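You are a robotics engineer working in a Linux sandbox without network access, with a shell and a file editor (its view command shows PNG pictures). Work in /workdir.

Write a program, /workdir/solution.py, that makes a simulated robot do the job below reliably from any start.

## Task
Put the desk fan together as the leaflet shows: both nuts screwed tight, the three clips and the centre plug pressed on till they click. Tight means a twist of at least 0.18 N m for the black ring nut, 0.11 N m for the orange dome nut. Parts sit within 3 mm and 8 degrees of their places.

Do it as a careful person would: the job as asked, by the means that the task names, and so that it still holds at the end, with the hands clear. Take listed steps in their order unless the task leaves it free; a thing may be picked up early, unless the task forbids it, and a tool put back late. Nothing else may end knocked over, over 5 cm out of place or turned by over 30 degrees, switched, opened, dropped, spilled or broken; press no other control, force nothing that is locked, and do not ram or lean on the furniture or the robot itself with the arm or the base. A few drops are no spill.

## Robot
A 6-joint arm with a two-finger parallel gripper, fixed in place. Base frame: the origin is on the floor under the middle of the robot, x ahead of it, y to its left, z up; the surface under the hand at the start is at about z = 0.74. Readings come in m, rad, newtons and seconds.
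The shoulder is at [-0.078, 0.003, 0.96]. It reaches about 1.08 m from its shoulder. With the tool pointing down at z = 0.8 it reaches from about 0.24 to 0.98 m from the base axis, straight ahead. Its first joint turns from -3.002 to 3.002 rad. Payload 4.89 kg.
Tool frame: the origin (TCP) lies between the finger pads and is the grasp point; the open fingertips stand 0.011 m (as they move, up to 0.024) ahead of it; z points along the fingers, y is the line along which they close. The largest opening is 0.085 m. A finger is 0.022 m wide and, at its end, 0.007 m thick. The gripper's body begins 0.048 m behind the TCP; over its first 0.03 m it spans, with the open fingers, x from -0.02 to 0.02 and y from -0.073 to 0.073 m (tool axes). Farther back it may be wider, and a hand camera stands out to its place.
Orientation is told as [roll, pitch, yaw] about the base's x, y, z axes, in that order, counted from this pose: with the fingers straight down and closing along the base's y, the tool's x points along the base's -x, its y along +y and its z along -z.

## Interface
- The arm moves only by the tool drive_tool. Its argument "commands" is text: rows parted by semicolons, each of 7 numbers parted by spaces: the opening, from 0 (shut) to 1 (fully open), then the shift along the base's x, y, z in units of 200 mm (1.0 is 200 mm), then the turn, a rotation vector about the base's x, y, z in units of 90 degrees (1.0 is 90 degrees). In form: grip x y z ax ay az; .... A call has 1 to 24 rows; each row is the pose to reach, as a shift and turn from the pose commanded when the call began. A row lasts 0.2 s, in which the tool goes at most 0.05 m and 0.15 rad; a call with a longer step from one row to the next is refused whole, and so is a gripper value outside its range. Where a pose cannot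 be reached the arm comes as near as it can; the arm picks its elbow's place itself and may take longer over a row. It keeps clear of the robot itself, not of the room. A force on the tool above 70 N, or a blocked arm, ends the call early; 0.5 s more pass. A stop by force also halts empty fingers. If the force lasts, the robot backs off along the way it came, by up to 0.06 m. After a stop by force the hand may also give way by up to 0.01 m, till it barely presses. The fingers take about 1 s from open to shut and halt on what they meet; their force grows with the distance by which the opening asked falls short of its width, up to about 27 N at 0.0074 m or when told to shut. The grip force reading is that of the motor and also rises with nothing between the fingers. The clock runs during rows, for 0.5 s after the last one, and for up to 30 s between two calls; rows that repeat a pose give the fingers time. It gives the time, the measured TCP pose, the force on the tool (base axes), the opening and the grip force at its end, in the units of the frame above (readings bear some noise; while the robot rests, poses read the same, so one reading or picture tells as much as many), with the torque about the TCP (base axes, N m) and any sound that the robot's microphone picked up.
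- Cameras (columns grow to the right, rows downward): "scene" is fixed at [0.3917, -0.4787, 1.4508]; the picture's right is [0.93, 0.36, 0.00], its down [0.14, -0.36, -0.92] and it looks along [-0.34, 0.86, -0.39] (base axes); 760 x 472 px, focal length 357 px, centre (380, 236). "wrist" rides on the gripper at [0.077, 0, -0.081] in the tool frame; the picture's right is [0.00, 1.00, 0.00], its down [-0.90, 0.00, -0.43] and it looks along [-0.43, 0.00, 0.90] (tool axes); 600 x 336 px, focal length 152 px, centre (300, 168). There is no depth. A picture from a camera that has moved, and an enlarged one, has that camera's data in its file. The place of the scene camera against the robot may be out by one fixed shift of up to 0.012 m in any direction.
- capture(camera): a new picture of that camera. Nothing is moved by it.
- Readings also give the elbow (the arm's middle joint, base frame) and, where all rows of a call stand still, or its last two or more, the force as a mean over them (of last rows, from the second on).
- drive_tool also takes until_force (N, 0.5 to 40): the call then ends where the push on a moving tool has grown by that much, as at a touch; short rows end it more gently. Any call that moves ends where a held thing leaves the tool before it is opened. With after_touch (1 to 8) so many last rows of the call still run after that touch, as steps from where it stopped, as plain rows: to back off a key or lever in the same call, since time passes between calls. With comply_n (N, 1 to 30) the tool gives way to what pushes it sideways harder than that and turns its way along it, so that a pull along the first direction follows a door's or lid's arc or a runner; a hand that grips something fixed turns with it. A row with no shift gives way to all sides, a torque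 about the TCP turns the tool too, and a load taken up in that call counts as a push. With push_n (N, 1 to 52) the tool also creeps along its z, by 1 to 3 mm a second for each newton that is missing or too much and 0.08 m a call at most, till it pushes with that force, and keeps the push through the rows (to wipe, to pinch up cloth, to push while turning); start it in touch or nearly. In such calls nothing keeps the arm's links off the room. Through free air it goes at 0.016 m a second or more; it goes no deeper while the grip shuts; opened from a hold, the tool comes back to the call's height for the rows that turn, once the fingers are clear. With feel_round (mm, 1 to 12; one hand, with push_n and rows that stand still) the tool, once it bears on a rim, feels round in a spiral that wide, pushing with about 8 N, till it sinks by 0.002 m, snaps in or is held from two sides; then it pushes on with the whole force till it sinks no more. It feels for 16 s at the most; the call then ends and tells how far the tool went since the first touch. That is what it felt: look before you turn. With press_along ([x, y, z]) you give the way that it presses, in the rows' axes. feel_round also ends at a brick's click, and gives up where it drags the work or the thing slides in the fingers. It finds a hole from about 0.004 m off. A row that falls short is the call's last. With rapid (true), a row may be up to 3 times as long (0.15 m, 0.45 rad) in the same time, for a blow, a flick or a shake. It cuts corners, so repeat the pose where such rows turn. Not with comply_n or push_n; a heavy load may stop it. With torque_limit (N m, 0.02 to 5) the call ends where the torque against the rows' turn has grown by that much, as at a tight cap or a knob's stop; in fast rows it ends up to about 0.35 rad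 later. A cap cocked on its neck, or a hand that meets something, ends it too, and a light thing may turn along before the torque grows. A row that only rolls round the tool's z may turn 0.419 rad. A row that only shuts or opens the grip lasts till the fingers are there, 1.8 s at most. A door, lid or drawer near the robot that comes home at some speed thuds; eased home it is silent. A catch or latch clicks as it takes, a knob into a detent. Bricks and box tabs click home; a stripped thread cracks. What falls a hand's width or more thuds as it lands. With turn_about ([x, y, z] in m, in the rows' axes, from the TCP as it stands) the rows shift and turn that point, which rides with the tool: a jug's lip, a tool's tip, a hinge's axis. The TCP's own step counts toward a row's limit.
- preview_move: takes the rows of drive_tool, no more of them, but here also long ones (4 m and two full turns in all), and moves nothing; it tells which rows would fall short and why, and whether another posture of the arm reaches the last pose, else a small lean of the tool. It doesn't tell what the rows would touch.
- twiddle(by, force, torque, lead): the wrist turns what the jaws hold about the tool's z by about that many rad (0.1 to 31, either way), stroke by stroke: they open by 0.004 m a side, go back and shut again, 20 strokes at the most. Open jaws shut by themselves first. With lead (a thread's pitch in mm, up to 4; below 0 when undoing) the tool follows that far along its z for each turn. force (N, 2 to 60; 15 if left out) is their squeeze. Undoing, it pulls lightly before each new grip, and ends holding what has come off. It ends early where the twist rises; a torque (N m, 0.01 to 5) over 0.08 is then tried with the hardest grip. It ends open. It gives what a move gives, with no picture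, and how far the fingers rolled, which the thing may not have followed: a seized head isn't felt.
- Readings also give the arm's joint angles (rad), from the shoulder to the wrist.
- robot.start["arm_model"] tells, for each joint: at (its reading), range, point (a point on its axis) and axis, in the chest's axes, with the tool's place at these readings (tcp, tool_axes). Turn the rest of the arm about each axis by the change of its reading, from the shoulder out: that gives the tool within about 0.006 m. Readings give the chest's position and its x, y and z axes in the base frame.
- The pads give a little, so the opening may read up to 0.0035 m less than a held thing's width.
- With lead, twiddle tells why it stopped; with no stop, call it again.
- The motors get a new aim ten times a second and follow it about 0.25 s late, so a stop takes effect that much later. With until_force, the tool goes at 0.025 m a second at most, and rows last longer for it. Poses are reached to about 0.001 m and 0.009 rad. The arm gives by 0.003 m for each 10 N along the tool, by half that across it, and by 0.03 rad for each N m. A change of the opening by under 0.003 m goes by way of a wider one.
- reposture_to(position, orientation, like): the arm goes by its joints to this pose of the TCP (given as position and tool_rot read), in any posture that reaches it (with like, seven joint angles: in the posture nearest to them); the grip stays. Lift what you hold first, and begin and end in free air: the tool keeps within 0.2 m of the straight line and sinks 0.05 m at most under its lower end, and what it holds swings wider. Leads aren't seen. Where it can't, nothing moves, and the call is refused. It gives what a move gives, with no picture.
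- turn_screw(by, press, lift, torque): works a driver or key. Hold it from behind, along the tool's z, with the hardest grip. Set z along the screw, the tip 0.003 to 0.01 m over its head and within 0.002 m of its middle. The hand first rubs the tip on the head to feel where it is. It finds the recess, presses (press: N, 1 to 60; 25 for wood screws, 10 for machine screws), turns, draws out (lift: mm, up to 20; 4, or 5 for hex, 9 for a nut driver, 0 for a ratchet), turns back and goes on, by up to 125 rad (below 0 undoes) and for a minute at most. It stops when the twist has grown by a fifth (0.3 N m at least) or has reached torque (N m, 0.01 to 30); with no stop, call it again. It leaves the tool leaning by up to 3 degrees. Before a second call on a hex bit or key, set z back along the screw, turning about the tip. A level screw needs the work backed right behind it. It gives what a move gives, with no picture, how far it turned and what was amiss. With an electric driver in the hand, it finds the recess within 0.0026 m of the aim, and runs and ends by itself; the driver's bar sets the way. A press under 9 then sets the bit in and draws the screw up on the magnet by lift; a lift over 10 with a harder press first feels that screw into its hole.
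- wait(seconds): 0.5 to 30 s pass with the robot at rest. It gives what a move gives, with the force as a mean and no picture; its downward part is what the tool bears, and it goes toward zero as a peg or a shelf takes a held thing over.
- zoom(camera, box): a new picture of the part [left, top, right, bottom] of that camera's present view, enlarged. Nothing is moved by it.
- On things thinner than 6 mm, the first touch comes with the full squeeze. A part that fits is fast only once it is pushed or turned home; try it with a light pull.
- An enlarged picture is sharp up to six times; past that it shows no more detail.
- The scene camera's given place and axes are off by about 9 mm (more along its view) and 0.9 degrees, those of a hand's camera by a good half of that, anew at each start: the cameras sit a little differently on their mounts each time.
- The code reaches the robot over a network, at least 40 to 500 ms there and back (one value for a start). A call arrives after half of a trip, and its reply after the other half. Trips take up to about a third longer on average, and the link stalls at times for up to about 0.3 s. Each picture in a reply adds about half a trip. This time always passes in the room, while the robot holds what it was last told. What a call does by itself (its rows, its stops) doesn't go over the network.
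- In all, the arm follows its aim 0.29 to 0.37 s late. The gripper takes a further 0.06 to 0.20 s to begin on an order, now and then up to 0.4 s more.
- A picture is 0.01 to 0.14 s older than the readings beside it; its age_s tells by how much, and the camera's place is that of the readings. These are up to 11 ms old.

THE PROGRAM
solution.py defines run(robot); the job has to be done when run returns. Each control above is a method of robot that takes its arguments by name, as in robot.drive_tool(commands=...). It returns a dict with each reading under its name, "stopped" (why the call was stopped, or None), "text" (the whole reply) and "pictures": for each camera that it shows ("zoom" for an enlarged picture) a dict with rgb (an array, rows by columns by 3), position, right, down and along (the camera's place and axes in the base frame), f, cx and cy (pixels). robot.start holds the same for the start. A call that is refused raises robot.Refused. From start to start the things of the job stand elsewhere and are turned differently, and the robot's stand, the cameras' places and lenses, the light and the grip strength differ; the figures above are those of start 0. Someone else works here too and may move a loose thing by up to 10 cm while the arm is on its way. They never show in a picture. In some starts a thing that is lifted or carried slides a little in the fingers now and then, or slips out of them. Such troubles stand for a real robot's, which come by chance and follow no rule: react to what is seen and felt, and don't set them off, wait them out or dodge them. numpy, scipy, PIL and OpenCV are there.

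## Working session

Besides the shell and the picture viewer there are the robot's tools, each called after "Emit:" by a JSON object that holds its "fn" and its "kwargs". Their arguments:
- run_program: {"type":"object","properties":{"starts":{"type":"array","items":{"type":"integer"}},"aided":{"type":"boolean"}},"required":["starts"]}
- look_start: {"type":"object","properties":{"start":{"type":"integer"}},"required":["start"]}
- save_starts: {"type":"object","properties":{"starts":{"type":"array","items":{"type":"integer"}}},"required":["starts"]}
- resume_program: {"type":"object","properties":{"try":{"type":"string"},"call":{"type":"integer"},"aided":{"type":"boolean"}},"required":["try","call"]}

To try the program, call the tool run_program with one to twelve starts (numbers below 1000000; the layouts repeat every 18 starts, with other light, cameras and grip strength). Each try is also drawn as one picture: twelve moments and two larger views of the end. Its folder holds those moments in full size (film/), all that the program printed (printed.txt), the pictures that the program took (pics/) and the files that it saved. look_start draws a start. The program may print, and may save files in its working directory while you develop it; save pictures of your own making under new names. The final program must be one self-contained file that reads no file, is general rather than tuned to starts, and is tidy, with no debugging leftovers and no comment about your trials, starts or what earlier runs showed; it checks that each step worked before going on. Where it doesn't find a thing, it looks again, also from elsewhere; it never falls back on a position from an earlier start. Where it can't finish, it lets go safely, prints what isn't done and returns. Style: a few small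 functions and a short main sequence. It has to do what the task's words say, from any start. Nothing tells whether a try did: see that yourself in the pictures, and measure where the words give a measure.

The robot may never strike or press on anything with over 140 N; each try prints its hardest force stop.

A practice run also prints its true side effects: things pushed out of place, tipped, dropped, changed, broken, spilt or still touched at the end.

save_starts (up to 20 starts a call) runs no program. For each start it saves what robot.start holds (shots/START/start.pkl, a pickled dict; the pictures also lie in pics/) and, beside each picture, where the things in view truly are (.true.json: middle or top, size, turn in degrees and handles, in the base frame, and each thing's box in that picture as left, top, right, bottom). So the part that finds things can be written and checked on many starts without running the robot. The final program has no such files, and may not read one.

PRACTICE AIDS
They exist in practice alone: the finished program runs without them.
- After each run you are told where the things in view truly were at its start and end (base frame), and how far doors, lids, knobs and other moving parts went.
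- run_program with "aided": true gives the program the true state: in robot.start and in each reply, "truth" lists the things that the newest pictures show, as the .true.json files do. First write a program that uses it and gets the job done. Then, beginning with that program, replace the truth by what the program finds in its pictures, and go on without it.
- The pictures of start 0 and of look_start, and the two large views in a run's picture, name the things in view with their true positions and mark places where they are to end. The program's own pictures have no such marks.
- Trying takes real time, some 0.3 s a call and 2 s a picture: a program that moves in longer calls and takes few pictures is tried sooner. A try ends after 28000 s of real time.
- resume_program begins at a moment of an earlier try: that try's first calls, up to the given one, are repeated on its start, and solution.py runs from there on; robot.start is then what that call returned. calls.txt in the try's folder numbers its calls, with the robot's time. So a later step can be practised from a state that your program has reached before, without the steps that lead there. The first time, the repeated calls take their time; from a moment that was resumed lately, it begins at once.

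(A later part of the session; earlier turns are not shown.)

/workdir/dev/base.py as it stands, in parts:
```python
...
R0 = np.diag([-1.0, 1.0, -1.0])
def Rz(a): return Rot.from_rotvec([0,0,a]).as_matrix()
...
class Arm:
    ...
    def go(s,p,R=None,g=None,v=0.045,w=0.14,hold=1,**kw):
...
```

Emit:
{"fn": "run_program", "kwargs": {"starts": [0], "aided": true}}

```text
start 0: the program ran to its end; ended at 5 s after 8 calls; force stops 0; side effects: none; picture: runs/002_start0/film.png
truly, at the start (base frame, m): back guard middle [0.038, 0.662, 0.779], turned 20.0 degrees; blue rotor middle [-0.176, 0.542, 0.765], turned -165.0 degrees; front guard middle [0.475, 0.646, 0.774], turned 91.0 degrees; black ring nut middle [0.167, 0.483, 0.759], turned -120.0 degrees; orange dome nut middle [0.497, 0.417, 0.748], turned 96.0 degrees; teal stud clip middle [0.632, 0.492, 0.76], turned -63.0 degrees; teal centre plug middle [0.52, 0.493, 0.763], turned -108.0 degrees
truly, at the end (base frame, m): back guard middle [0.038, 0.662, 0.779], turned 20.0 degrees; blue rotor middle [-0.176, 0.542, 0.765], turned -165.0 degrees; front guard middle [0.475, 0.646, 0.774], turned 91.0 degrees; black ring nut middle [0.167, 0.483, 0.759], turned -120.0 degrees; orange dome nut middle [0.497, 0.417, 0.748], turned 96.0 degrees; teal stud clip middle [0.637, 0.654, 0.76], turned -120.0 degrees; teal stud clip middle [0.355, 0.644, 0.76], turned 105.0 degrees; teal stud clip middle [0.632, 0.492, 0.76], turned -63.0 degrees; teal centre plug middle [0.52, 0.493, 0.763], turned -108.0 degrees; fan body middle [0.25, 0.635, 0.812], turned 0.0 degrees; fan kit board middle [0.25, 0.62, 0.772], turned 0.0 degrees; fan leaflet middle [0.25, 0.897, 0.873], turned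 0.0 degrees
: 0, 'foot_top_z': [0.752, 0.778]}, {'name': 'front guard', 'centre': [0.475, 0.646, 0.774], 'size': [0.183, 0.191, 0.044], 'yaw': 91.0, 'tilt': 0, 'foot_top_z': [0.752, 0.796]}, {'name': 'black ring nut', 'centre': [0.167, 0.483, 0.759], 'size': [0.042, 0.042, 0.014], 'yaw': -120.0, 'tilt': 0, 'foot_top_z': [0.752, 0.766]}, {'name': 'orange dome nut', 'centre': [0.497, 0.417, 0.748], 'size': [0.026, 0.026, 0.017], 'yaw': 96.0, 'tilt': 0, 'foot_top_z': [0.74, 0.757]}, {'name': 'teal stud clip', 'centre': [0.632, 0.492, 0.76], 'size': [0.014, 0.014, 0.016], 'yaw': -63.0, 'tilt': 0, 'foot_top_z': [0.752, 0.768]}, {'name': 'teal centre plug', 'centre': [0.52, 0.493, 0.763], 'size': [0.039, 0.039, 0.022], 'yaw': -108.0, 'tilt': 0, 'foot_top_z': [0.752, 0.774]}, {'name': 'fan body', 'centre': [0.25, 0.635, 0.812], 'size': [0.104, 0.184, 0.121], 'yaw': 0.0, 'tilt': 0, 'foot_top_z': [0.752, 0.873]}, {'name': 'fan kit board', 'centre': [0.25, 0.62, 0.772], 'size': [0.88, 0.32, 0.064], 'yaw': 0.0, 'tilt': 0, 'foot_top_z': [0.74, 0.804]}, {'name': 'fan leaflet', 'centre': [0.25, 0.897, 0.873], 'size': [0.42, 0.193, 0.265], 'yaw': 0.0, 'tilt': 0, 'foot_top_z': [0.74, 1.005]}]
taken
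{'position': array([0.2485, 0.5524, 1.0336]), 'right': array([-1.    ,  0.0015,  0.0026]), 'down': array([0.003 , 0.5862, 0.8101]), 'along': array([-3.000e-04,  8.101e-01, -5.862e-01]), 'f': 254.8, 'cx': 300.0, 'cy': 282.2, 'age_s': 0.018, 'rgb': (336, 600, 3)}
{'position': array([0.2484, 0.5524, 1.0336]), 'right': array([-1.    ,  0.0017,  0.0026]), 'down': array([0.0031, 0.5863, 0.8101]), 'along': array([-2.000e-04,  8.101e-01, -5.863e-01]), 'f': 727.9, 'cx': 540.0, 'cy': 662.4, 'age_s': 0.035, 'rgb': (336, 600, 3)}
{'position': array([0.2484, 0.5524, 1.0336]), 'right': array([-1.    ,  0.0018,  0.0026]), 'down': array([0.0032, 0.5863, 0.8101]), 'along': array([-1.000e-04,  8.101e-01, -5.863e-01]), 'f': 727.9, 'cx': 156.0, 'cy': 662.4, 'age_s': 0.031, 'rgb': (336, 600, 3)}
{'position': array([0.2484, 0.5524, 1.0336]), 'right': array([-1.    ,  0.0018,  0.0027]), 'down': array([0.0032, 0.5863, 0.81  ]), 'along': array([-1.000e-04,  8.100e-01, -5.863e-01]), 'f': 727.9, 'cx': 540.0, 'cy': 374.4, 'age_s': 0.025, 'rgb': (336, 600, 3)}
{'position': array([0.2484, 0.5524, 1.0336]), 'right': array([-1.    ,  0.0018,  0.0027]), 'down': array([0.0032, 0.5864, 0.81  ]), 'along': array([-1.000e-04,  8.100e-01, -5.864e-01]), 'f': 727.9, 'cx': 156.0, 'cy': 374.4, 'age_s': 0.021, 'rgb': (336, 600, 3)}
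```

```bash
cd /workdir; ls -R runs | head -60; cat runs/002_start0/calls.txt; cut -c1-400 runs/002_start0/printed.txt | head -50
```

```text
runs:
002_start0

runs/002_start0:
calls.txt
film
film.png
pics
printed.txt
solution.py

runs/002_start0/film:
00_0s.png
01_0s.png
02_0s.png
03_0s.png
04_0s.png
05_0s.png
06_5s.png
07_5s.png
08_5s.png
09_5s.png
10_5s.png
11_5s.png

runs/002_start0/pics:
000_scene.json
000_scene.png
000_wrist.json
000_wrist.png
001_zoom.json
001_zoom.png
003_wrist.json
003_wrist.png
004_zoom.json
004_zoom.png
005_zoom.json
005_zoom.png
006_zoom.json
006_zoom.png
007_zoom.json
007_zoom.png
008_zoom.json
008_zoom.png
1 0.1 s zoom
2 3.6 s drive_tool
3 3.8 s capture
4 4.0 s zoom
5 4.2 s zoom
6 4.5 s zoom
7 4.7 s zoom
8 5.0 s zoom
dict_keys(['stopped', 'text', 't', 'position', 'tool_rot', 'wrist_force', 'torque', 'gripper_width', 'grasp_force', 'joint angles', 'elbow', 'chest position', 'chest axes', 'truth', 'pictures', 'arm_model'])
[{'name': 'back guard', 'centre': [0.038, 0.662, 0.779], 'size': [0.189, 0.191, 0.055], 'yaw': 20.0, 'tilt': 0, 'foot_top_z': [0.752, 0.807]}, {'name': 'blue rotor', 'centre': [-0.176, 0.542, 0.765], 'size': [0.132, 0.131, 0.026], 'yaw': -165.0, 'tilt': 0, 'foot_top_z': [0.752, 0.778]}, {'name': 'front guard', 'centre': [0.475, 0.646, 0.774], 'size': [0.183, 0.191, 0.044], 'yaw': 91.0, 'tilt': 0, 
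4.50 times; it has an f, cx and cy of its own dict_keys(['zoom'])
t: 3.6
position: [0.2485, 0.6591, 0.999]
tool_rot: [0.002, -0.499, 1.569]
wrist_force: [-0.7, 0.8, 0.0]
torque: [0.0, 0.01, -0.01]
gripper_width: 0.0852
grasp_force: 0.1
joint angles: [1.002, 0.307, 0.0, 1.785, 2.522, 1.309, -0.511]
elbow: [0.12, 0.112, 1.3625]
joints allow a turn about the tool's z of: [3.491, -2.443]
chest position: [0.0, -0.0001, 0.96]
chest axes: [[1.0, -0.0001, 0.0], [0.0001, 1.0, 0.0], [0.0, 0.0, 1.0]] dict_keys([])
[{'name': 'back guard', 'centre': [0.038, 0.662, 0.779], 'size': [0.189, 0.191, 0.055], 'yaw': 20.0, 'tilt': 0, 'foot_top_z': [0.752, 0.807]}, {'name': 'blue rotor', 'centre': [-0.176, 0.542, 0.765], 'size': [0.132, 0.131, 0.026], 'yaw': -165.0, 'tilt': 0, 'foot_top_z': [0.752, 0.778]}, {'name': 'front guard', 'centre': [0.475, 0.646, 0.774], 'size': [0.183, 0.191, 0.044], 'yaw': 91.0, 'tilt': 0, 
taken
{'position': array([0.2485, 0.5524, 1.0336]), 'right': array([-1.    ,  0.0015,  0.0026]), 'down': array([0.003 , 0.5862, 0.8101]), 'along': array([-3.000e-04,  8.101e-01, -5.862e-01]), 'f': 254.8, 'cx': 300.0, 'cy': 282.2, 'age_s': 0.018, 'rgb': (336, 600, 3)}
{'position': array([0.2484, 0.5524, 1.0336]), 'right': array([-1.    ,  0.0017,  0.0026]), 'down': array([0.0031, 0.5863, 0.8101]), 'along': array([-2.000e-04,  8.101e-01, -5.863e-01]), 'f': 727.9, 'cx': 540.0, 'cy': 662.4, 'age_s': 0.035, 'rgb': (336, 600, 3)}
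{'position': array([0.2484, 0.5524, 1.0336]), 'right': array([-1.    ,  0.0018,  0.0026]), 'down': array([0.0032, 0.5863, 0.8101]), 'along': array([-1.000e-04,  8.101e-01, -5.863e-01]), 'f': 727.9, 'cx': 156.0, 'cy': 662.4, 'age_s': 0.031, 'rgb': (336, 600, 3)}
{'position': array([0.2484, 0.5524, 1.0336]), 'right': array([-1.    ,  0.0018,  0.0027]), 'down': array([0.0032, 0.5863, 0.81  ]), 'along': array([-1.000e-04,  8.100e-01, -5.863e-01]), 'f': 727.9, 'cx': 540.0, 'cy': 374.4, 'age_s': 0.025, 'rgb': (336, 600, 3)}
{'position': array([0.2484, 0.5524, 1.0336]), 'right': array([-1.    ,  0.0018,  0.0027]), 'down': array([0.0032, 0.5864, 0.81  ]), 'along': array([-1.000e-04,  8.100e-01, -5.864e-01]), 'f': 727.9, 'cx': 156.0, 'cy': 374.4, 'age_s': 0.021, 'rgb': (336, 600, 3)}
```

View /workdir/runs/002_start0/film.png

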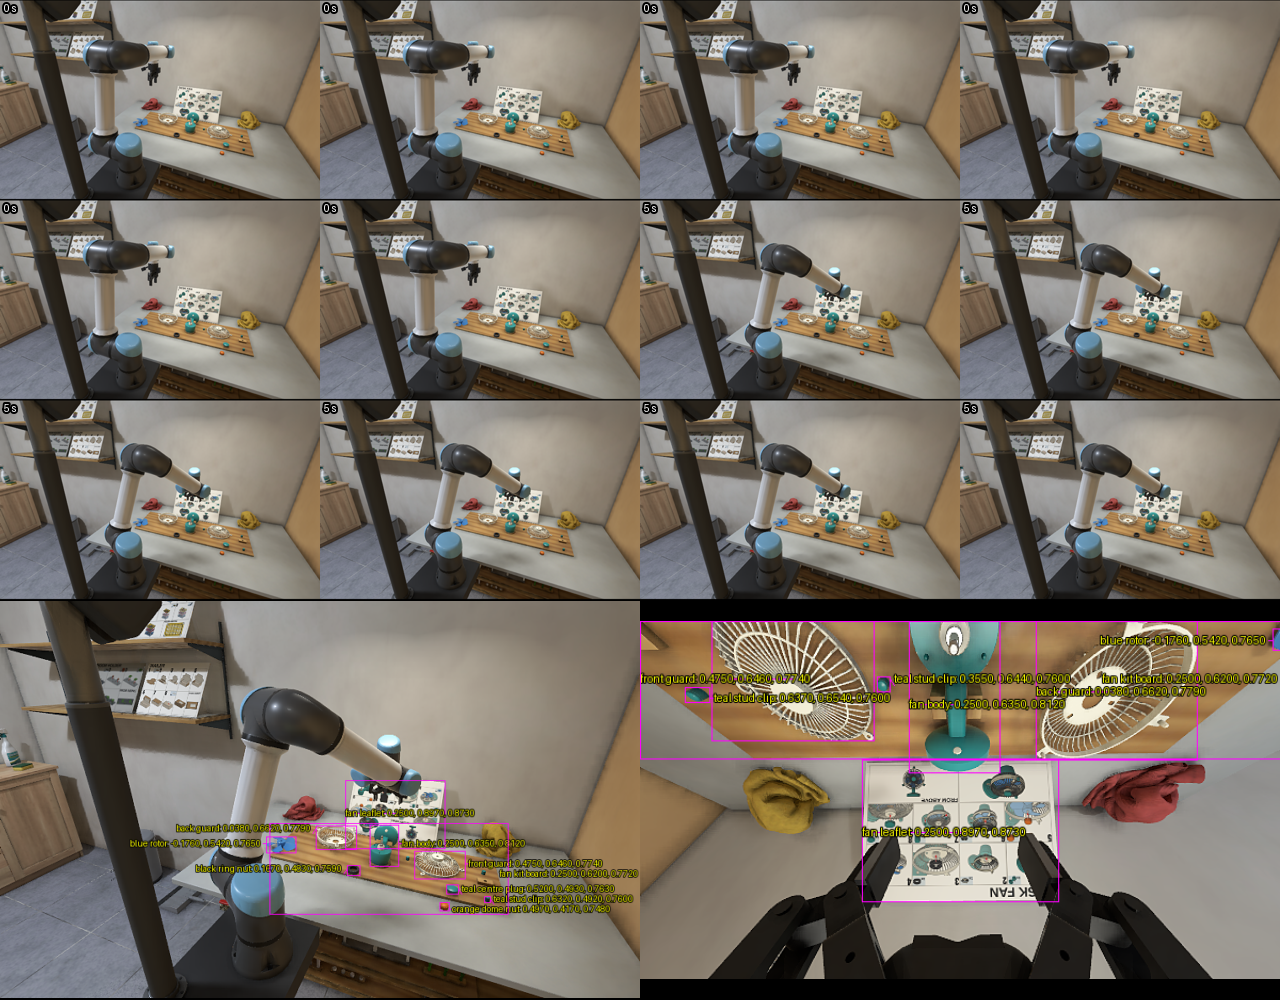

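```bash
cd /workdir; cat >> dev/base.py <<'EOF'
def proj(pic,P):
    d=np.asarray(P,float)-pic['position']; z=d@pic['along']
    return np.stack([pic['cx']+pic['f']*(d@pic['right'])/z, pic['cy']+pic['f']*(d@pic['down'])/z],-1)
CAM=np.array([0.077,0,-0.081]); CR=np.array([0,1.,0]); CD=np.array([-0.9031,0,-0.4294]); CA=np.array([-0.4294,0,0.9031])
def wristcam(p,R): return dict(position=p+R@CAM,right=R@CR,down=R@CD,along=R@CA,f=151.6,cx=300.,cy=168.)
def zoomat(a,P,size):
    c=wristcam(a.p,a.R); u=proj(c,P); z=(np.array(P)-c['position'])@c['along']
    h=max(28,c['f']*size/2/z); w=h*600/336
    x=np.clip(u[0],w,600-w); y=np.clip(u[1],h,336-h)
    return a.robot.zoom(camera='wrist',box=[float(x-w),float(y-h),float(x+w),float(y+h)])['pictures']['zoom']
EOF
cat dev/base.py > solution.py; cat >> solution.py <<'EOF'
def run(robot):
    a=Arm(robot)
    R=Rot.from_rotvec([0.75,0,0]).as_matrix()@Rz(np.pi/2)@R0
    r=a.go([0.25,0.68,1.03],R)
    r=robot.capture(camera='wrist')
    for z,y in ((0.95,0.92),(0.87,0.87),(0.79,0.82)):
        for x in (0.145,0.355):
            zoomat(a,[x,y,z],0.125)
EOF
```

```text
(no output)
```

Emit:
{"fn": "run_program", "kwargs": {"starts": [0], "aided": true}}

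```text
start 0: the program ran to its end; ended at 5 s after 8 calls; force stops 0; side effects: none; picture: runs/003_start0/film.png
truly, at the start (base frame, m): back guard middle [0.038, 0.662, 0.779], turned 20.0 degrees; blue rotor middle [-0.176, 0.542, 0.765], turned -165.0 degrees; front guard middle [0.475, 0.646, 0.774], turned 91.0 degrees; black ring nut middle [0.167, 0.483, 0.759], turned -120.0 degrees; orange dome nut middle [0.497, 0.417, 0.748], turned 96.0 degrees; teal stud clip middle [0.632, 0.492, 0.76], turned -63.0 degrees; teal centre plug middle [0.52, 0.493, 0.763], turned -108.0 degrees
truly, at the end (base frame, m): back guard middle [0.038, 0.662, 0.779], turned 20.0 degrees; blue rotor middle [-0.176, 0.542, 0.765], turned -165.0 degrees; front guard middle [0.475, 0.646, 0.774], turned 91.0 degrees; black ring nut middle [0.167, 0.483, 0.759], turned -120.0 degrees; orange dome nut middle [0.497, 0.417, 0.748], turned 96.0 degrees; teal stud clip middle [0.632, 0.492, 0.76], turned -63.0 degrees; teal centre plug middle [0.52, 0.493, 0.763], turned -108.0 degrees; fan body middle [0.25, 0.635, 0.812], turned 0.0 degrees; fan kit board middle [0.25, 0.62, 0.772], turned 0.0 degrees; fan leaflet middle [0.25, 0.897, 0.873], turned 0.0 degrees
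```

```bash
cd /workdir; cat > dev/mont.py <<'EOF'
import sys,glob,numpy as np
from PIL import Image, ImageDraw
def mont(files,cols,out,rot=False,scale=1.0):
    ims=[Image.open(f).convert('RGB') for f in files]
    if rot: ims=[i.rotate(180) for i in ims]
    ims=[i.resize((int(i.width*scale),int(i.height*scale)),Image.LANCZOS) for i in ims]
    w=max(i.width for i in ims);h=max(i.height for i in ims)
    M=Image.new('RGB',(w*cols,h*((len(ims)+cols-1)//cols)))
    for k,(i,f) in enumerate(zip(ims,files)):
        ImageDraw.Draw(i).text((2,2),f.split('/')[-1],fill=(255,0,255))
        M.paste(i,((k%cols)*w,(k//cols)*h))
    M.save(out)
if __name__=='__main__':
    cols=int(sys.argv[1]); scale=float(sys.argv[2]); mont(sys.argv[3:],cols,'/tmp/m.png',scale=scale)
EOF
python3 -c "
import sys; sys.path.insert(0,'dev')
from mont import *
d=sorted(glob.glob('runs/*'))[-1]
mont(sorted(glob.glob(d+'/pics/*zoom.png')),2,'/tmp/m.png',rot=True,scale=1.4)"
```

```text
(no output)
```

View /tmp/m.png

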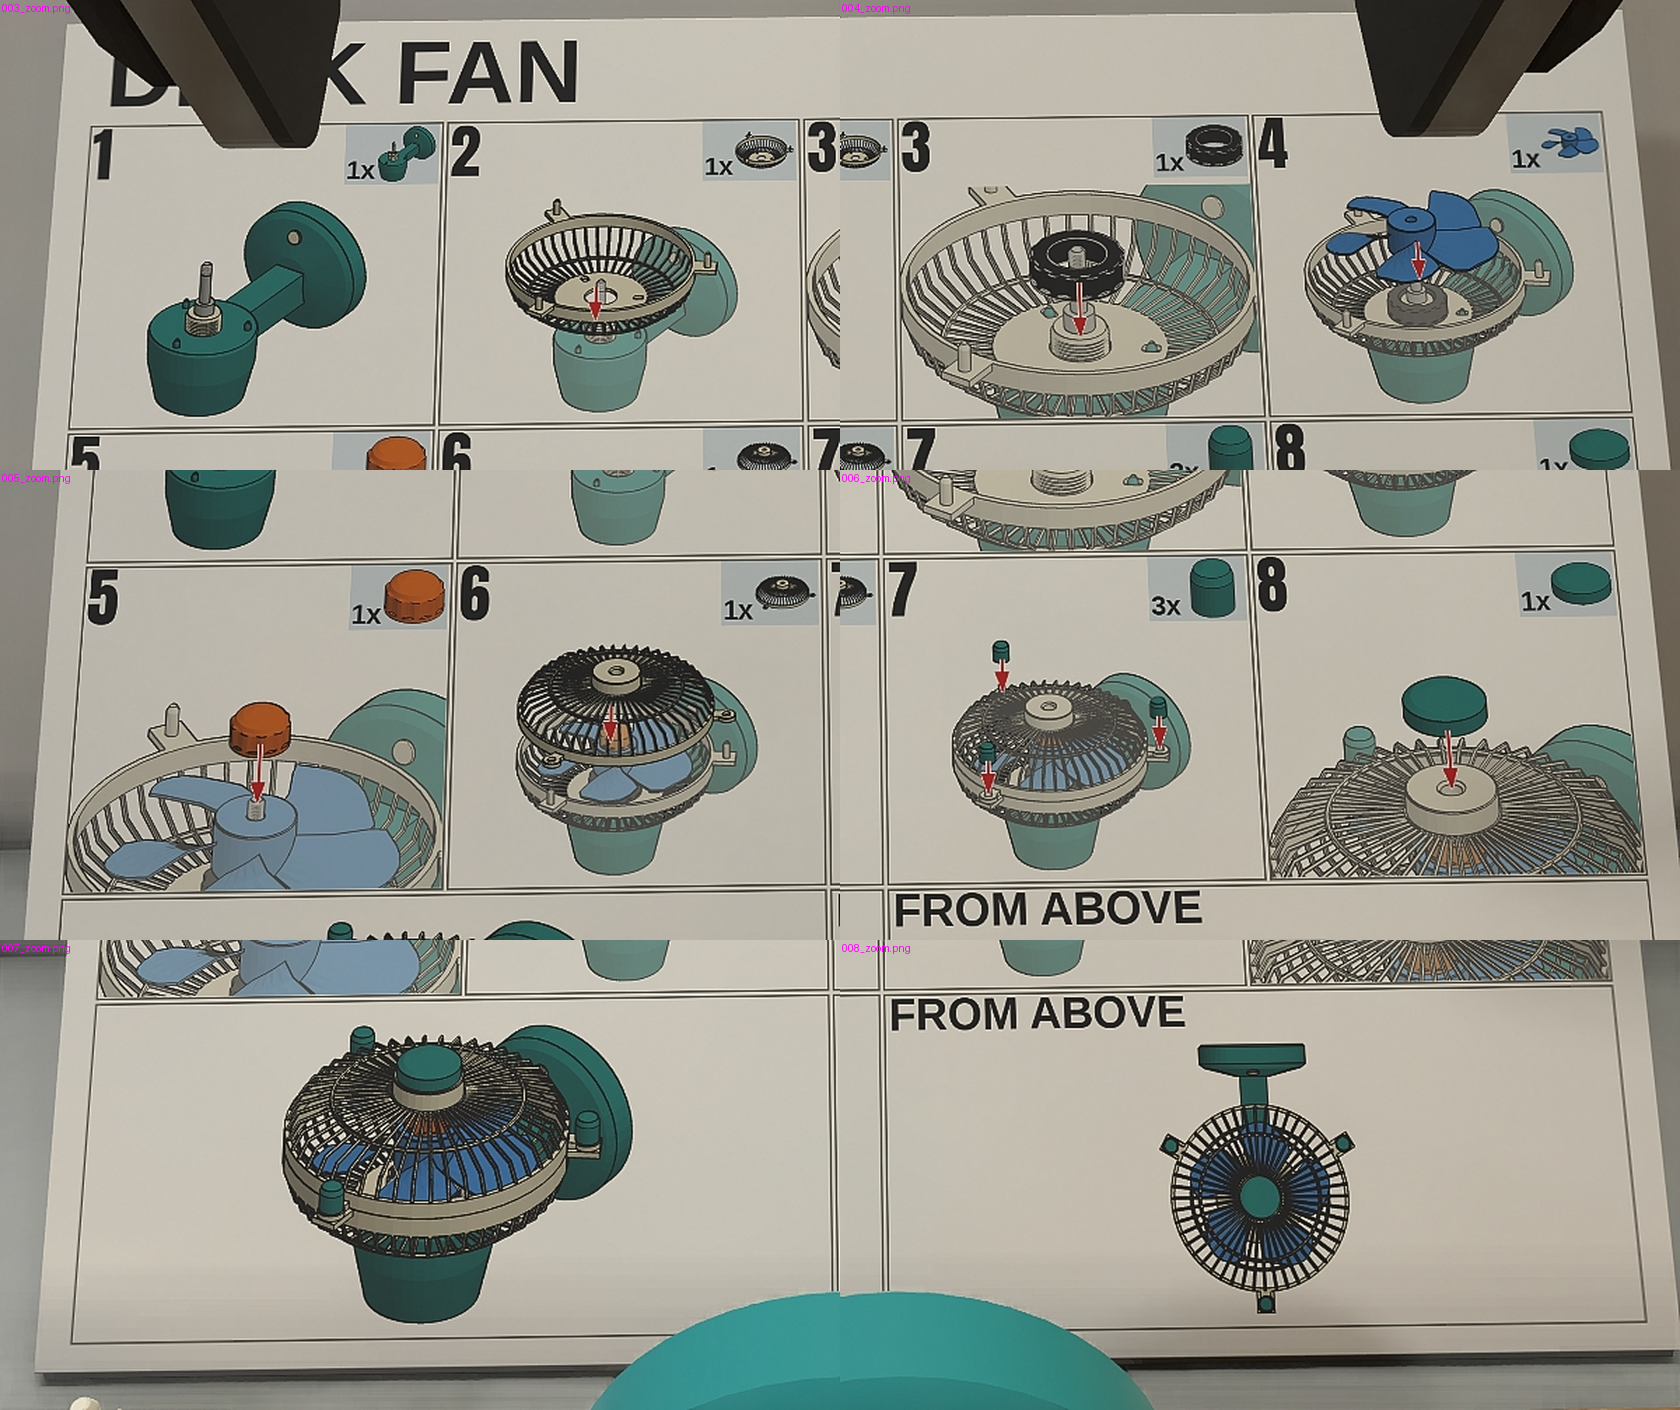

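```bash
cd /workdir; cat >> dev/base.py <<'EOF'
def lookat(a,P,dist,az,el,off=0.0,safe=None):
    """camera at azimuth az (seen from P), elevation el, optical axis 'off' rad below the target"""
    P=np.array(P,float)
    c=P+dist*np.array([np.cos(az)*np.cos(el),np.sin(az)*np.cos(el),np.sin(el)])
    # tool down, yaw such that camera looks towards -az; camera pitch 25.4 deg from vertical
    tilt=(np.pi/2-el)-np.arcsin(0.4294)+off
    Y=Rz(az+np.pi)
    R=Y@Rot.from_rotvec([0,-tilt,0]).as_matrix()@R0
    return a.go(c-R@CAM,R,hold=3)
EOF
cat dev/base.py > solution.py; cat >> solution.py <<'EOF'
def run(robot):
    a=Arm(robot)
    D=np.radians
    def top(P,h,size,az=-np.pi/2):
        a.go([a.p[0],a.p[1],1.0]); 
        R=Rz(az+np.pi)@R0
        c=np.array(P)+[0,0,h]
        q=c-R@CAM
        a.go([q[0],q[1],1.0],R); a.go(q,R,hold=3)
        for s in size: zoomat(a,P,s)
    body=[0.25,0.585,0.83]
    top(body,0.16,[0.1,0.03])
    lookat(a,body,0.16,D(-90),D(45),0.3); zoomat(a,body,0.12); zoomat(a,[0.25,0.585,0.85],0.05)
    a.go(a.p+[0,0,0.08])
    lookat(a,body,0.17,D(-150),D(35),0.3); zoomat(a,body,0.12); zoomat(a,[0.25,0.585,0.85],0.05)
    P=[0.038,0.662,0.77]; top(P,0.2,[0.2,0.08])
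    lookat(a,P,0.22,D(-90),D(45),0.3); zoomat(a,P,0.2)
    P=[-0.176,0.542,0.77]; top(P,0.14,[0.14,0.03])
    lookat(a,P,0.16,D(-90),D(40),0.3); zoomat(a,P,0.1)
    P=[0.167,0.483,0.76]; top(P,0.14,[0.05])
    lookat(a,P,0.14,D(-120),D(45),0.3); zoomat(a,P,0.05)
    P=[0.475,0.646,0.78]; top(P,0.18,[0.2,0.06])
    lookat(a,P,0.2,D(-110),D(40),0.3); zoomat(a,P,0.15)
    P=[0.497,0.417,0.75]; top(P,0.14,[0.04],az=D(-140))
    lookat(a,P,0.13,D(-140),D(35),0.3); zoomat(a,P,0.04)
    P=[0.52,0.493,0.76]; top(P,0.14,[0.04],az=D(-140))
    lookat(a,P,0.13,D(-140),D(35),0.3); zoomat(a,P,0.04)
    P=[0.632,0.492,0.76]; top(P,0.14,[0.04],az=D(-140))
    lookat(a,P,0.13,D(-140),D(35),0.3); zoomat(a,P,0.04)
EOF
```

```text
(no output)
```

Emit:
{"fn": "run_program", "kwargs": {"starts": [0], "aided": true}}

```text
start 0: the program ran to its end; ended at 82 s after 57 calls; force stops 0; side effects: none; picture: runs/004_start0/film.png
truly, at the start (base frame, m): back guard middle [0.038, 0.662, 0.779], turned 20.0 degrees; blue rotor middle [-0.176, 0.542, 0.765], turned -165.0 degrees; front guard middle [0.475, 0.646, 0.774], turned 91.0 degrees; black ring nut middle [0.167, 0.483, 0.759], turned -120.0 degrees; orange dome nut middle [0.497, 0.417, 0.748], turned 96.0 degrees; teal stud clip middle [0.632, 0.492, 0.76], turned -63.0 degrees; teal centre plug middle [0.52, 0.493, 0.763], turned -108.0 degrees
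truly, at the end (base frame, m): back guard middle [0.038, 0.662, 0.779], turned 20.0 degrees; front guard middle [0.477, 0.594, 0.774], turned 91.0 degrees; black ring nut middle [0.167, 0.483, 0.759], turned -120.0 degrees; orange dome nut middle [0.497, 0.417, 0.748], turned 96.0 degrees; teal stud clip middle [0.637, 0.654, 0.76], turned -120.0 degrees; teal stud clip middle [0.632, 0.492, 0.76], turned -63.0 degrees; teal centre plug middle [0.52, 0.493, 0.763], turned -108.0 degrees; fan kit board middle [0.25, 0.62, 0.772], turned 0.0 degrees; fan body middle [0.25, 0.635, 0.812], turned 0.0 degrees; yellow t-shirt middle [0.715, 0.907, 0.774]
```

```bash
cd /workdir; d=$(ls -d runs/* | tail -1); python3 dev/mont.py 3 1.0 $(ls $d/pics/*zoom.png | head -12); cp /tmp/m.png /tmp/m1.png;  python3 dev/mont.py 3 1.0 $(ls $d/pics/*zoom.png | tail -n +13)
```

```text
(no output)
```

View /tmp/m1.png

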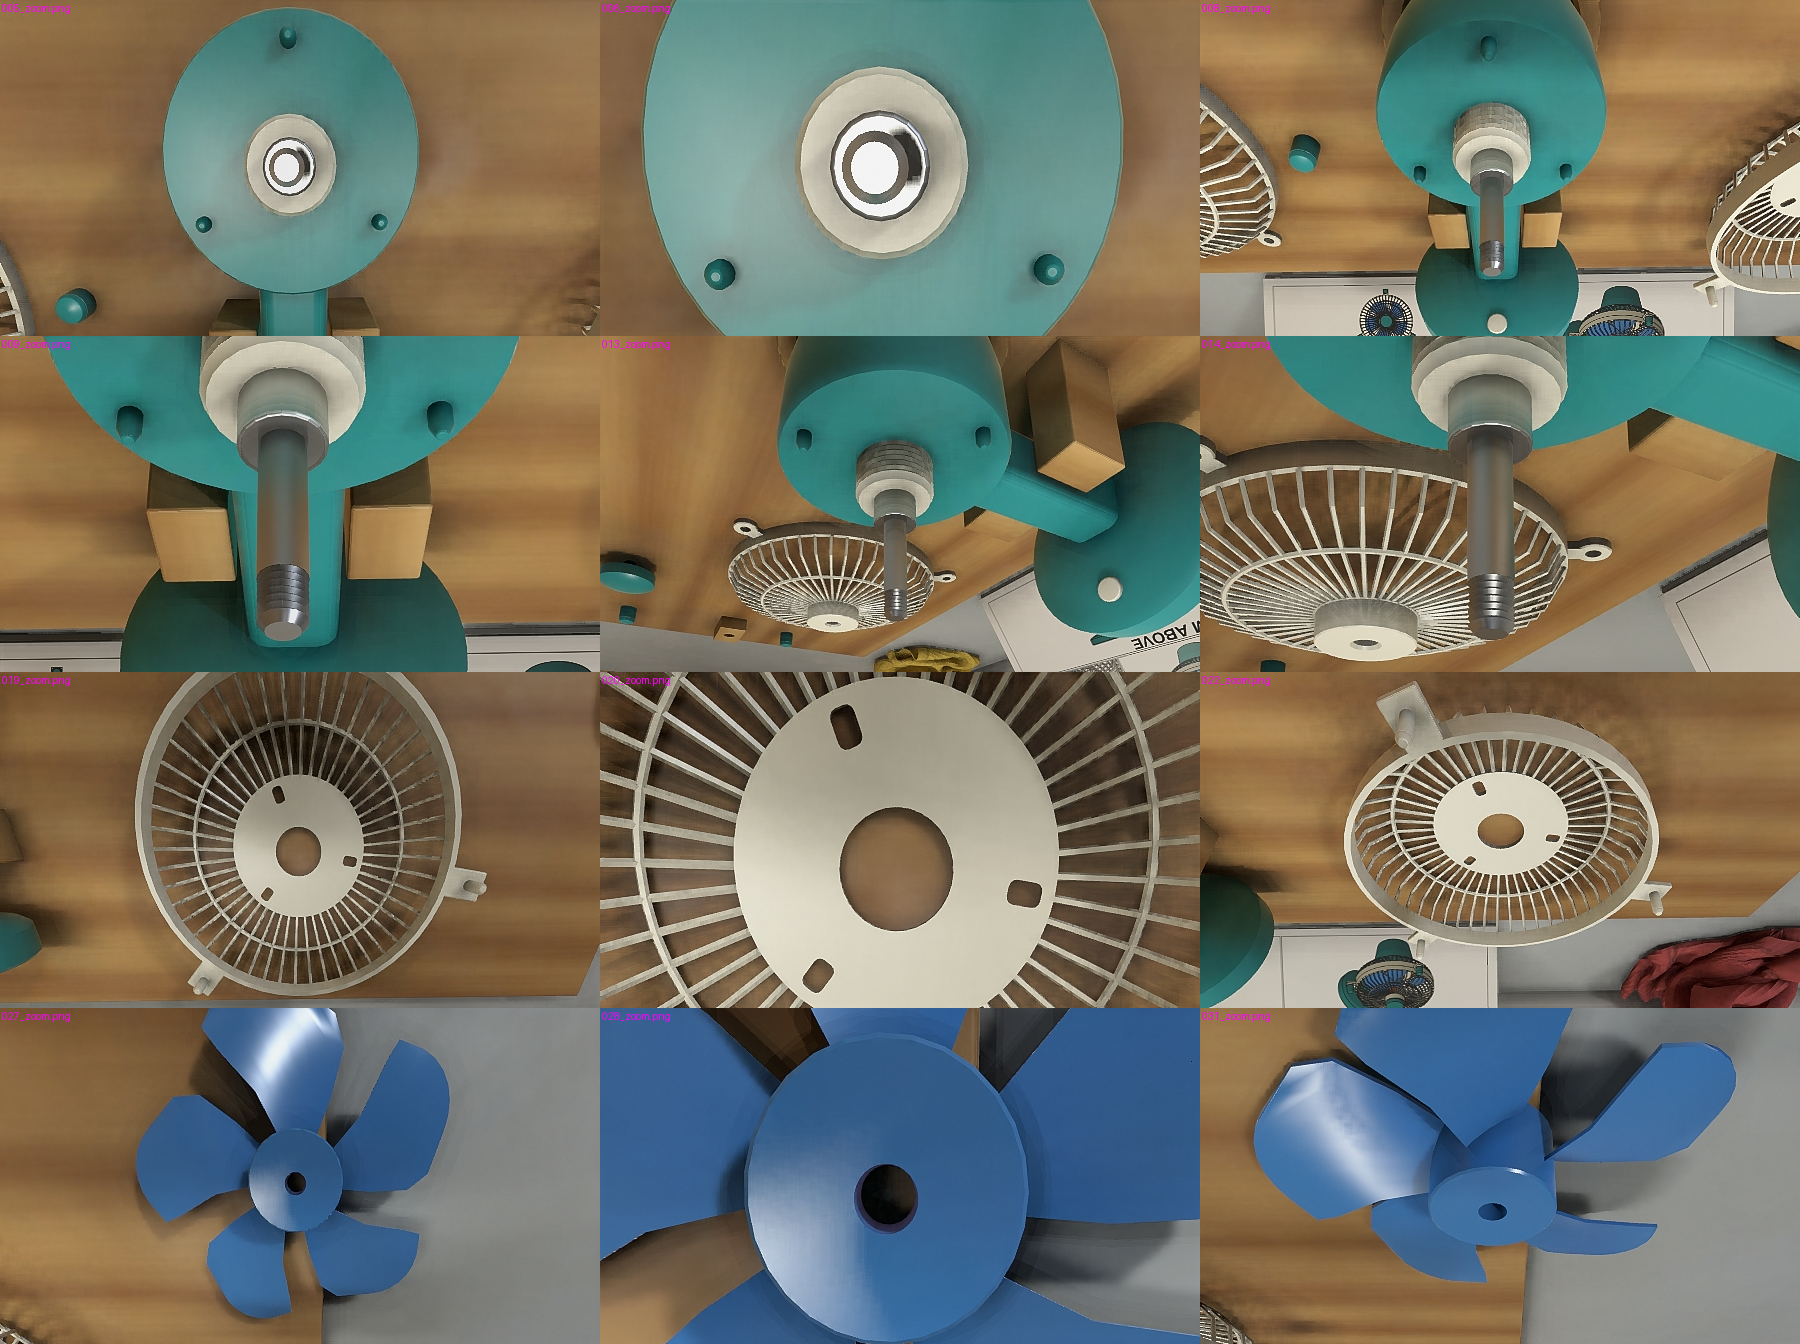

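View /tmp/m.png

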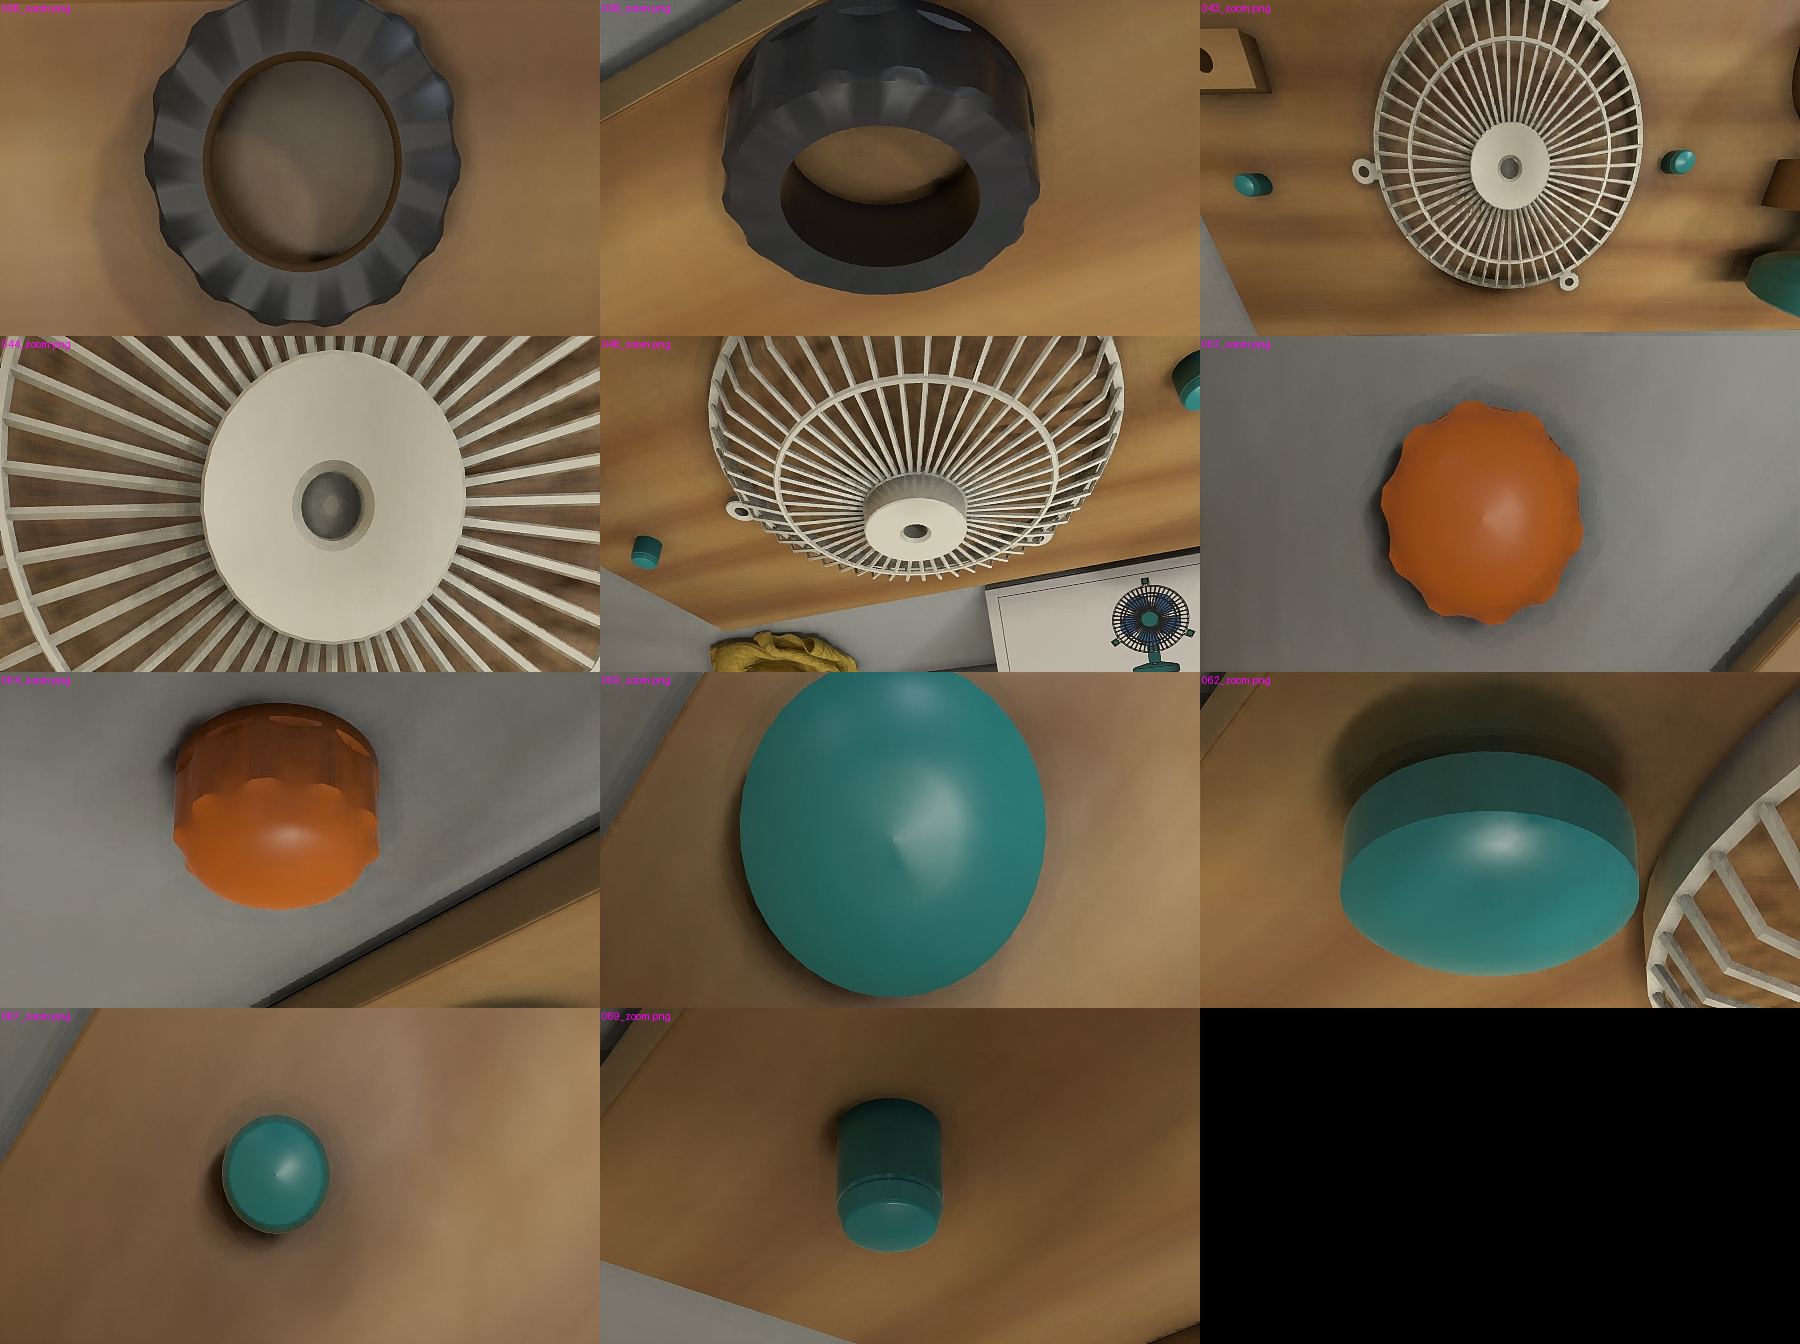

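```bash
cd /workdir; cat > dev/base.py <<'EOF'
import numpy as np, cv2, pickle
from scipy.spatial.transform import Rotation as Rot
R0 = np.diag([-1.0, 1.0, -1.0])
D=np.radians
def rot(v): return Rot.from_rotvec(v).as_matrix()
def Rz(a): return rot([0,0,a])
def wrap(a,p=2*np.pi): return (a+p/2)%p-p/2
def toolR(r): return Rot.from_euler('xyz', r['tool_rot']).as_matrix() @ R0
def azim(p): 
    d=np.array(p[:2])-[0.06,0]; return np.arctan2(d[1],d[0])-np.arcsin(0.127/max(0.2,np.linalg.norm(d)))
def split(p,R):
    z=-R[:,2]; ax=np.cross([0,0,1],z); n=np.linalg.norm(ax)
    lean=ax/n*np.arctan2(n,z[2]) if n>1e-9 else np.zeros(3)
    Y=rot(-lean)@R@R0
    yaw=np.arctan2(Y[1,0],Y[0,0]); a=azim(p)
    return np.r_[p,lean[:2],a+wrap(yaw-a)]
def join(s): return s[:3],rot([s[3],s[4],0])@Rz(s[5])@R0
class Arm:
    def __init__(s, robot):
        s.robot=robot; s.last=robot.start
        s.p=np.array(robot.start['position']); s.R=toolR(robot.start); s.g=1.0
    def go(s,p,R=None,g=None,v=0.045,w=0.14,hold=1,**kw):
        R=s.R if R is None else R; g=s.g if g is None else g
        A=split(s.p,s.R); B=split(np.array(p,float),R); d=B-A
        n=max(1,int(np.ceil(max(np.linalg.norm(d[:3])/v,np.linalg.norm(d[3:])*1.05/w))))
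        P=[join(A+d*(i+1)/n) for i in range(n)]; P+=P[-1:]*hold
        for k in range(0,len(P),24):
            rows=['%.4f '%g+' '.join('%.6f'%x for x in np.r_[(q-s.p)/0.2,Rot.from_matrix(Q@s.R.T).as_rotvec()/(np.pi/2)]) for q,Q in P[k:k+24]]
            s.last=s.robot.drive_tool(commands='; '.join(rows),**kw)
            s.g=g; s.p,s.R=P[k:k+24][-1]
            if s.last['stopped']:
                print('stopped',s.last['stopped'])
                s.p=np.array(s.last['position']); s.R=toolR(s.last); break
        return s.last
def proj(pic,P):
    d=np.asarray(P,float)-pic['position']; z=d@pic['along']
    return np.stack([pic['cx']+pic['f']*(d@pic['right'])/z, pic['cy']+pic['f']*(d@pic['down'])/z],-1)
CAM=np.array([0.077,0,-0.081]); CR=np.array([0,1.,0]); CD=np.array([-0.9031,0,-0.4294]); CA=np.array([-0.4294,0,0.9031])
def wristcam(p,R): return dict(position=p+R@CAM,right=R@CR,down=R@CD,along=R@CA,f=151.6,cx=300.,cy=168.)
def zoomat(a,P,size):
    c=wristcam(a.p,a.R); u=proj(c,P); z=(np.array(P)-c['position'])@c['along']
    h=min(167,max(28,c['f']*size/2/z)); w=h*600/336
    x=np.clip(u[0],w,600-w); y=np.clip(u[1],h,336-h)
    a.z=a.robot.zoom(camera='wrist',box=[float(x-w),float(y-h),float(x+w),float(y+h)])
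    return a.z['pictures']['zoom']
def lookat(a,P,dist,az,el,off=0.0,safe=None):
    P=np.array(P,float)
    c=P+dist*np.array([np.cos(az)*np.cos(el),np.sin(az)*np.cos(el),np.sin(el)])
    tilt=(np.pi/2-el)-np.arcsin(0.4294)+off
    R=Rz(az+np.pi)@rot([0,-tilt,0])@R0
    return a.go(c-R@CAM,R,hold=3)
EOF
python3 - <<'EOF'
import json
for s in range(18):
    T={}
    for c in ['scene','wrist']:
        for t in json.load(open(f'/workdir/shots/{s}/pics/000_{c}.true.json'))['things']: T[t['name']]=t
    print(s,T['back guard']['centre'],T['back guard']['yaw'])
EOF
cat dev/base.py > solution.py; cat >> solution.py <<'EOF'
def run(robot):
    a=Arm(robot)
    T={t['name']:t for t in robot.start['truth']}
    m=(np.array(T['back guard']['centre'])+T['front guard']['centre'])/2
    az=np.arctan2(m[1],m[0]-0.06)
    a.go([m[0]-0.1*np.cos(az),m[1]-0.1*np.sin(az),1.1],Rz(az)@R0,hold=3)
    r=robot.capture(camera='wrist')
    T={t['name']:t for t in r['truth']}
    print('body',T['fan body'],T.get('fan kit board'))
    b=T['fan body']; yaw=D(b['yaw']); M=np.array(b['centre'])+Rz(yaw)@[0,-0.05,0]; M[2]=0
    log=[]
    for x in (-0.28,0,0.28):
        p=M+Rz(yaw)@[x,-0.04,1.0]
        d=p[:2]-[0.06,0]; n=np.linalg.norm(d); p[:2]-=d/n*max(0,n-0.8)
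        a.go(p,Rz(yaw+np.pi/2)@R0,hold=3)
        zoomat(a,M+Rz(yaw)@[x,-0.02,0.75],0.5)
        log.append(a.z['truth'])
    pickle.dump(dict(M=M,yaw=yaw,log=log),open('truth.pkl','wb'))
EOF
```

```text
0 [0.038, 0.662, 0.779] 20.0
1 [0.47, 0.638, 0.779] -40.0
2 [0.188, 0.612, 0.779] 20.0
3 [0.53, 0.476, 0.779] -25.0
4 [0.188, 0.662, 0.779] 20.0
5 [0.544, 0.53, 0.779] -62.0
6 [0.088, 0.612, 0.779] 20.0
7 [0.138, 0.612, 0.779] 20.0
8 [0.088, 0.662, 0.779] 20.0
9 [0.238, 0.612, 0.779] 20.0
10 [0.188, 0.662, 0.779] 20.0
11 [0.088, 0.612, 0.779] 20.0
12 [0.238, 0.612, 0.779] 20.0
13 [0.138, 0.612, 0.779] 20.0
14 [0.657, 0.013, 0.779] 7.0
15 [0.83, -0.318, 0.779] -115.0
16 [0.138, 0.662, 0.779] 20.0
17 [0.138, 0.612, 0.779] 20.0
```

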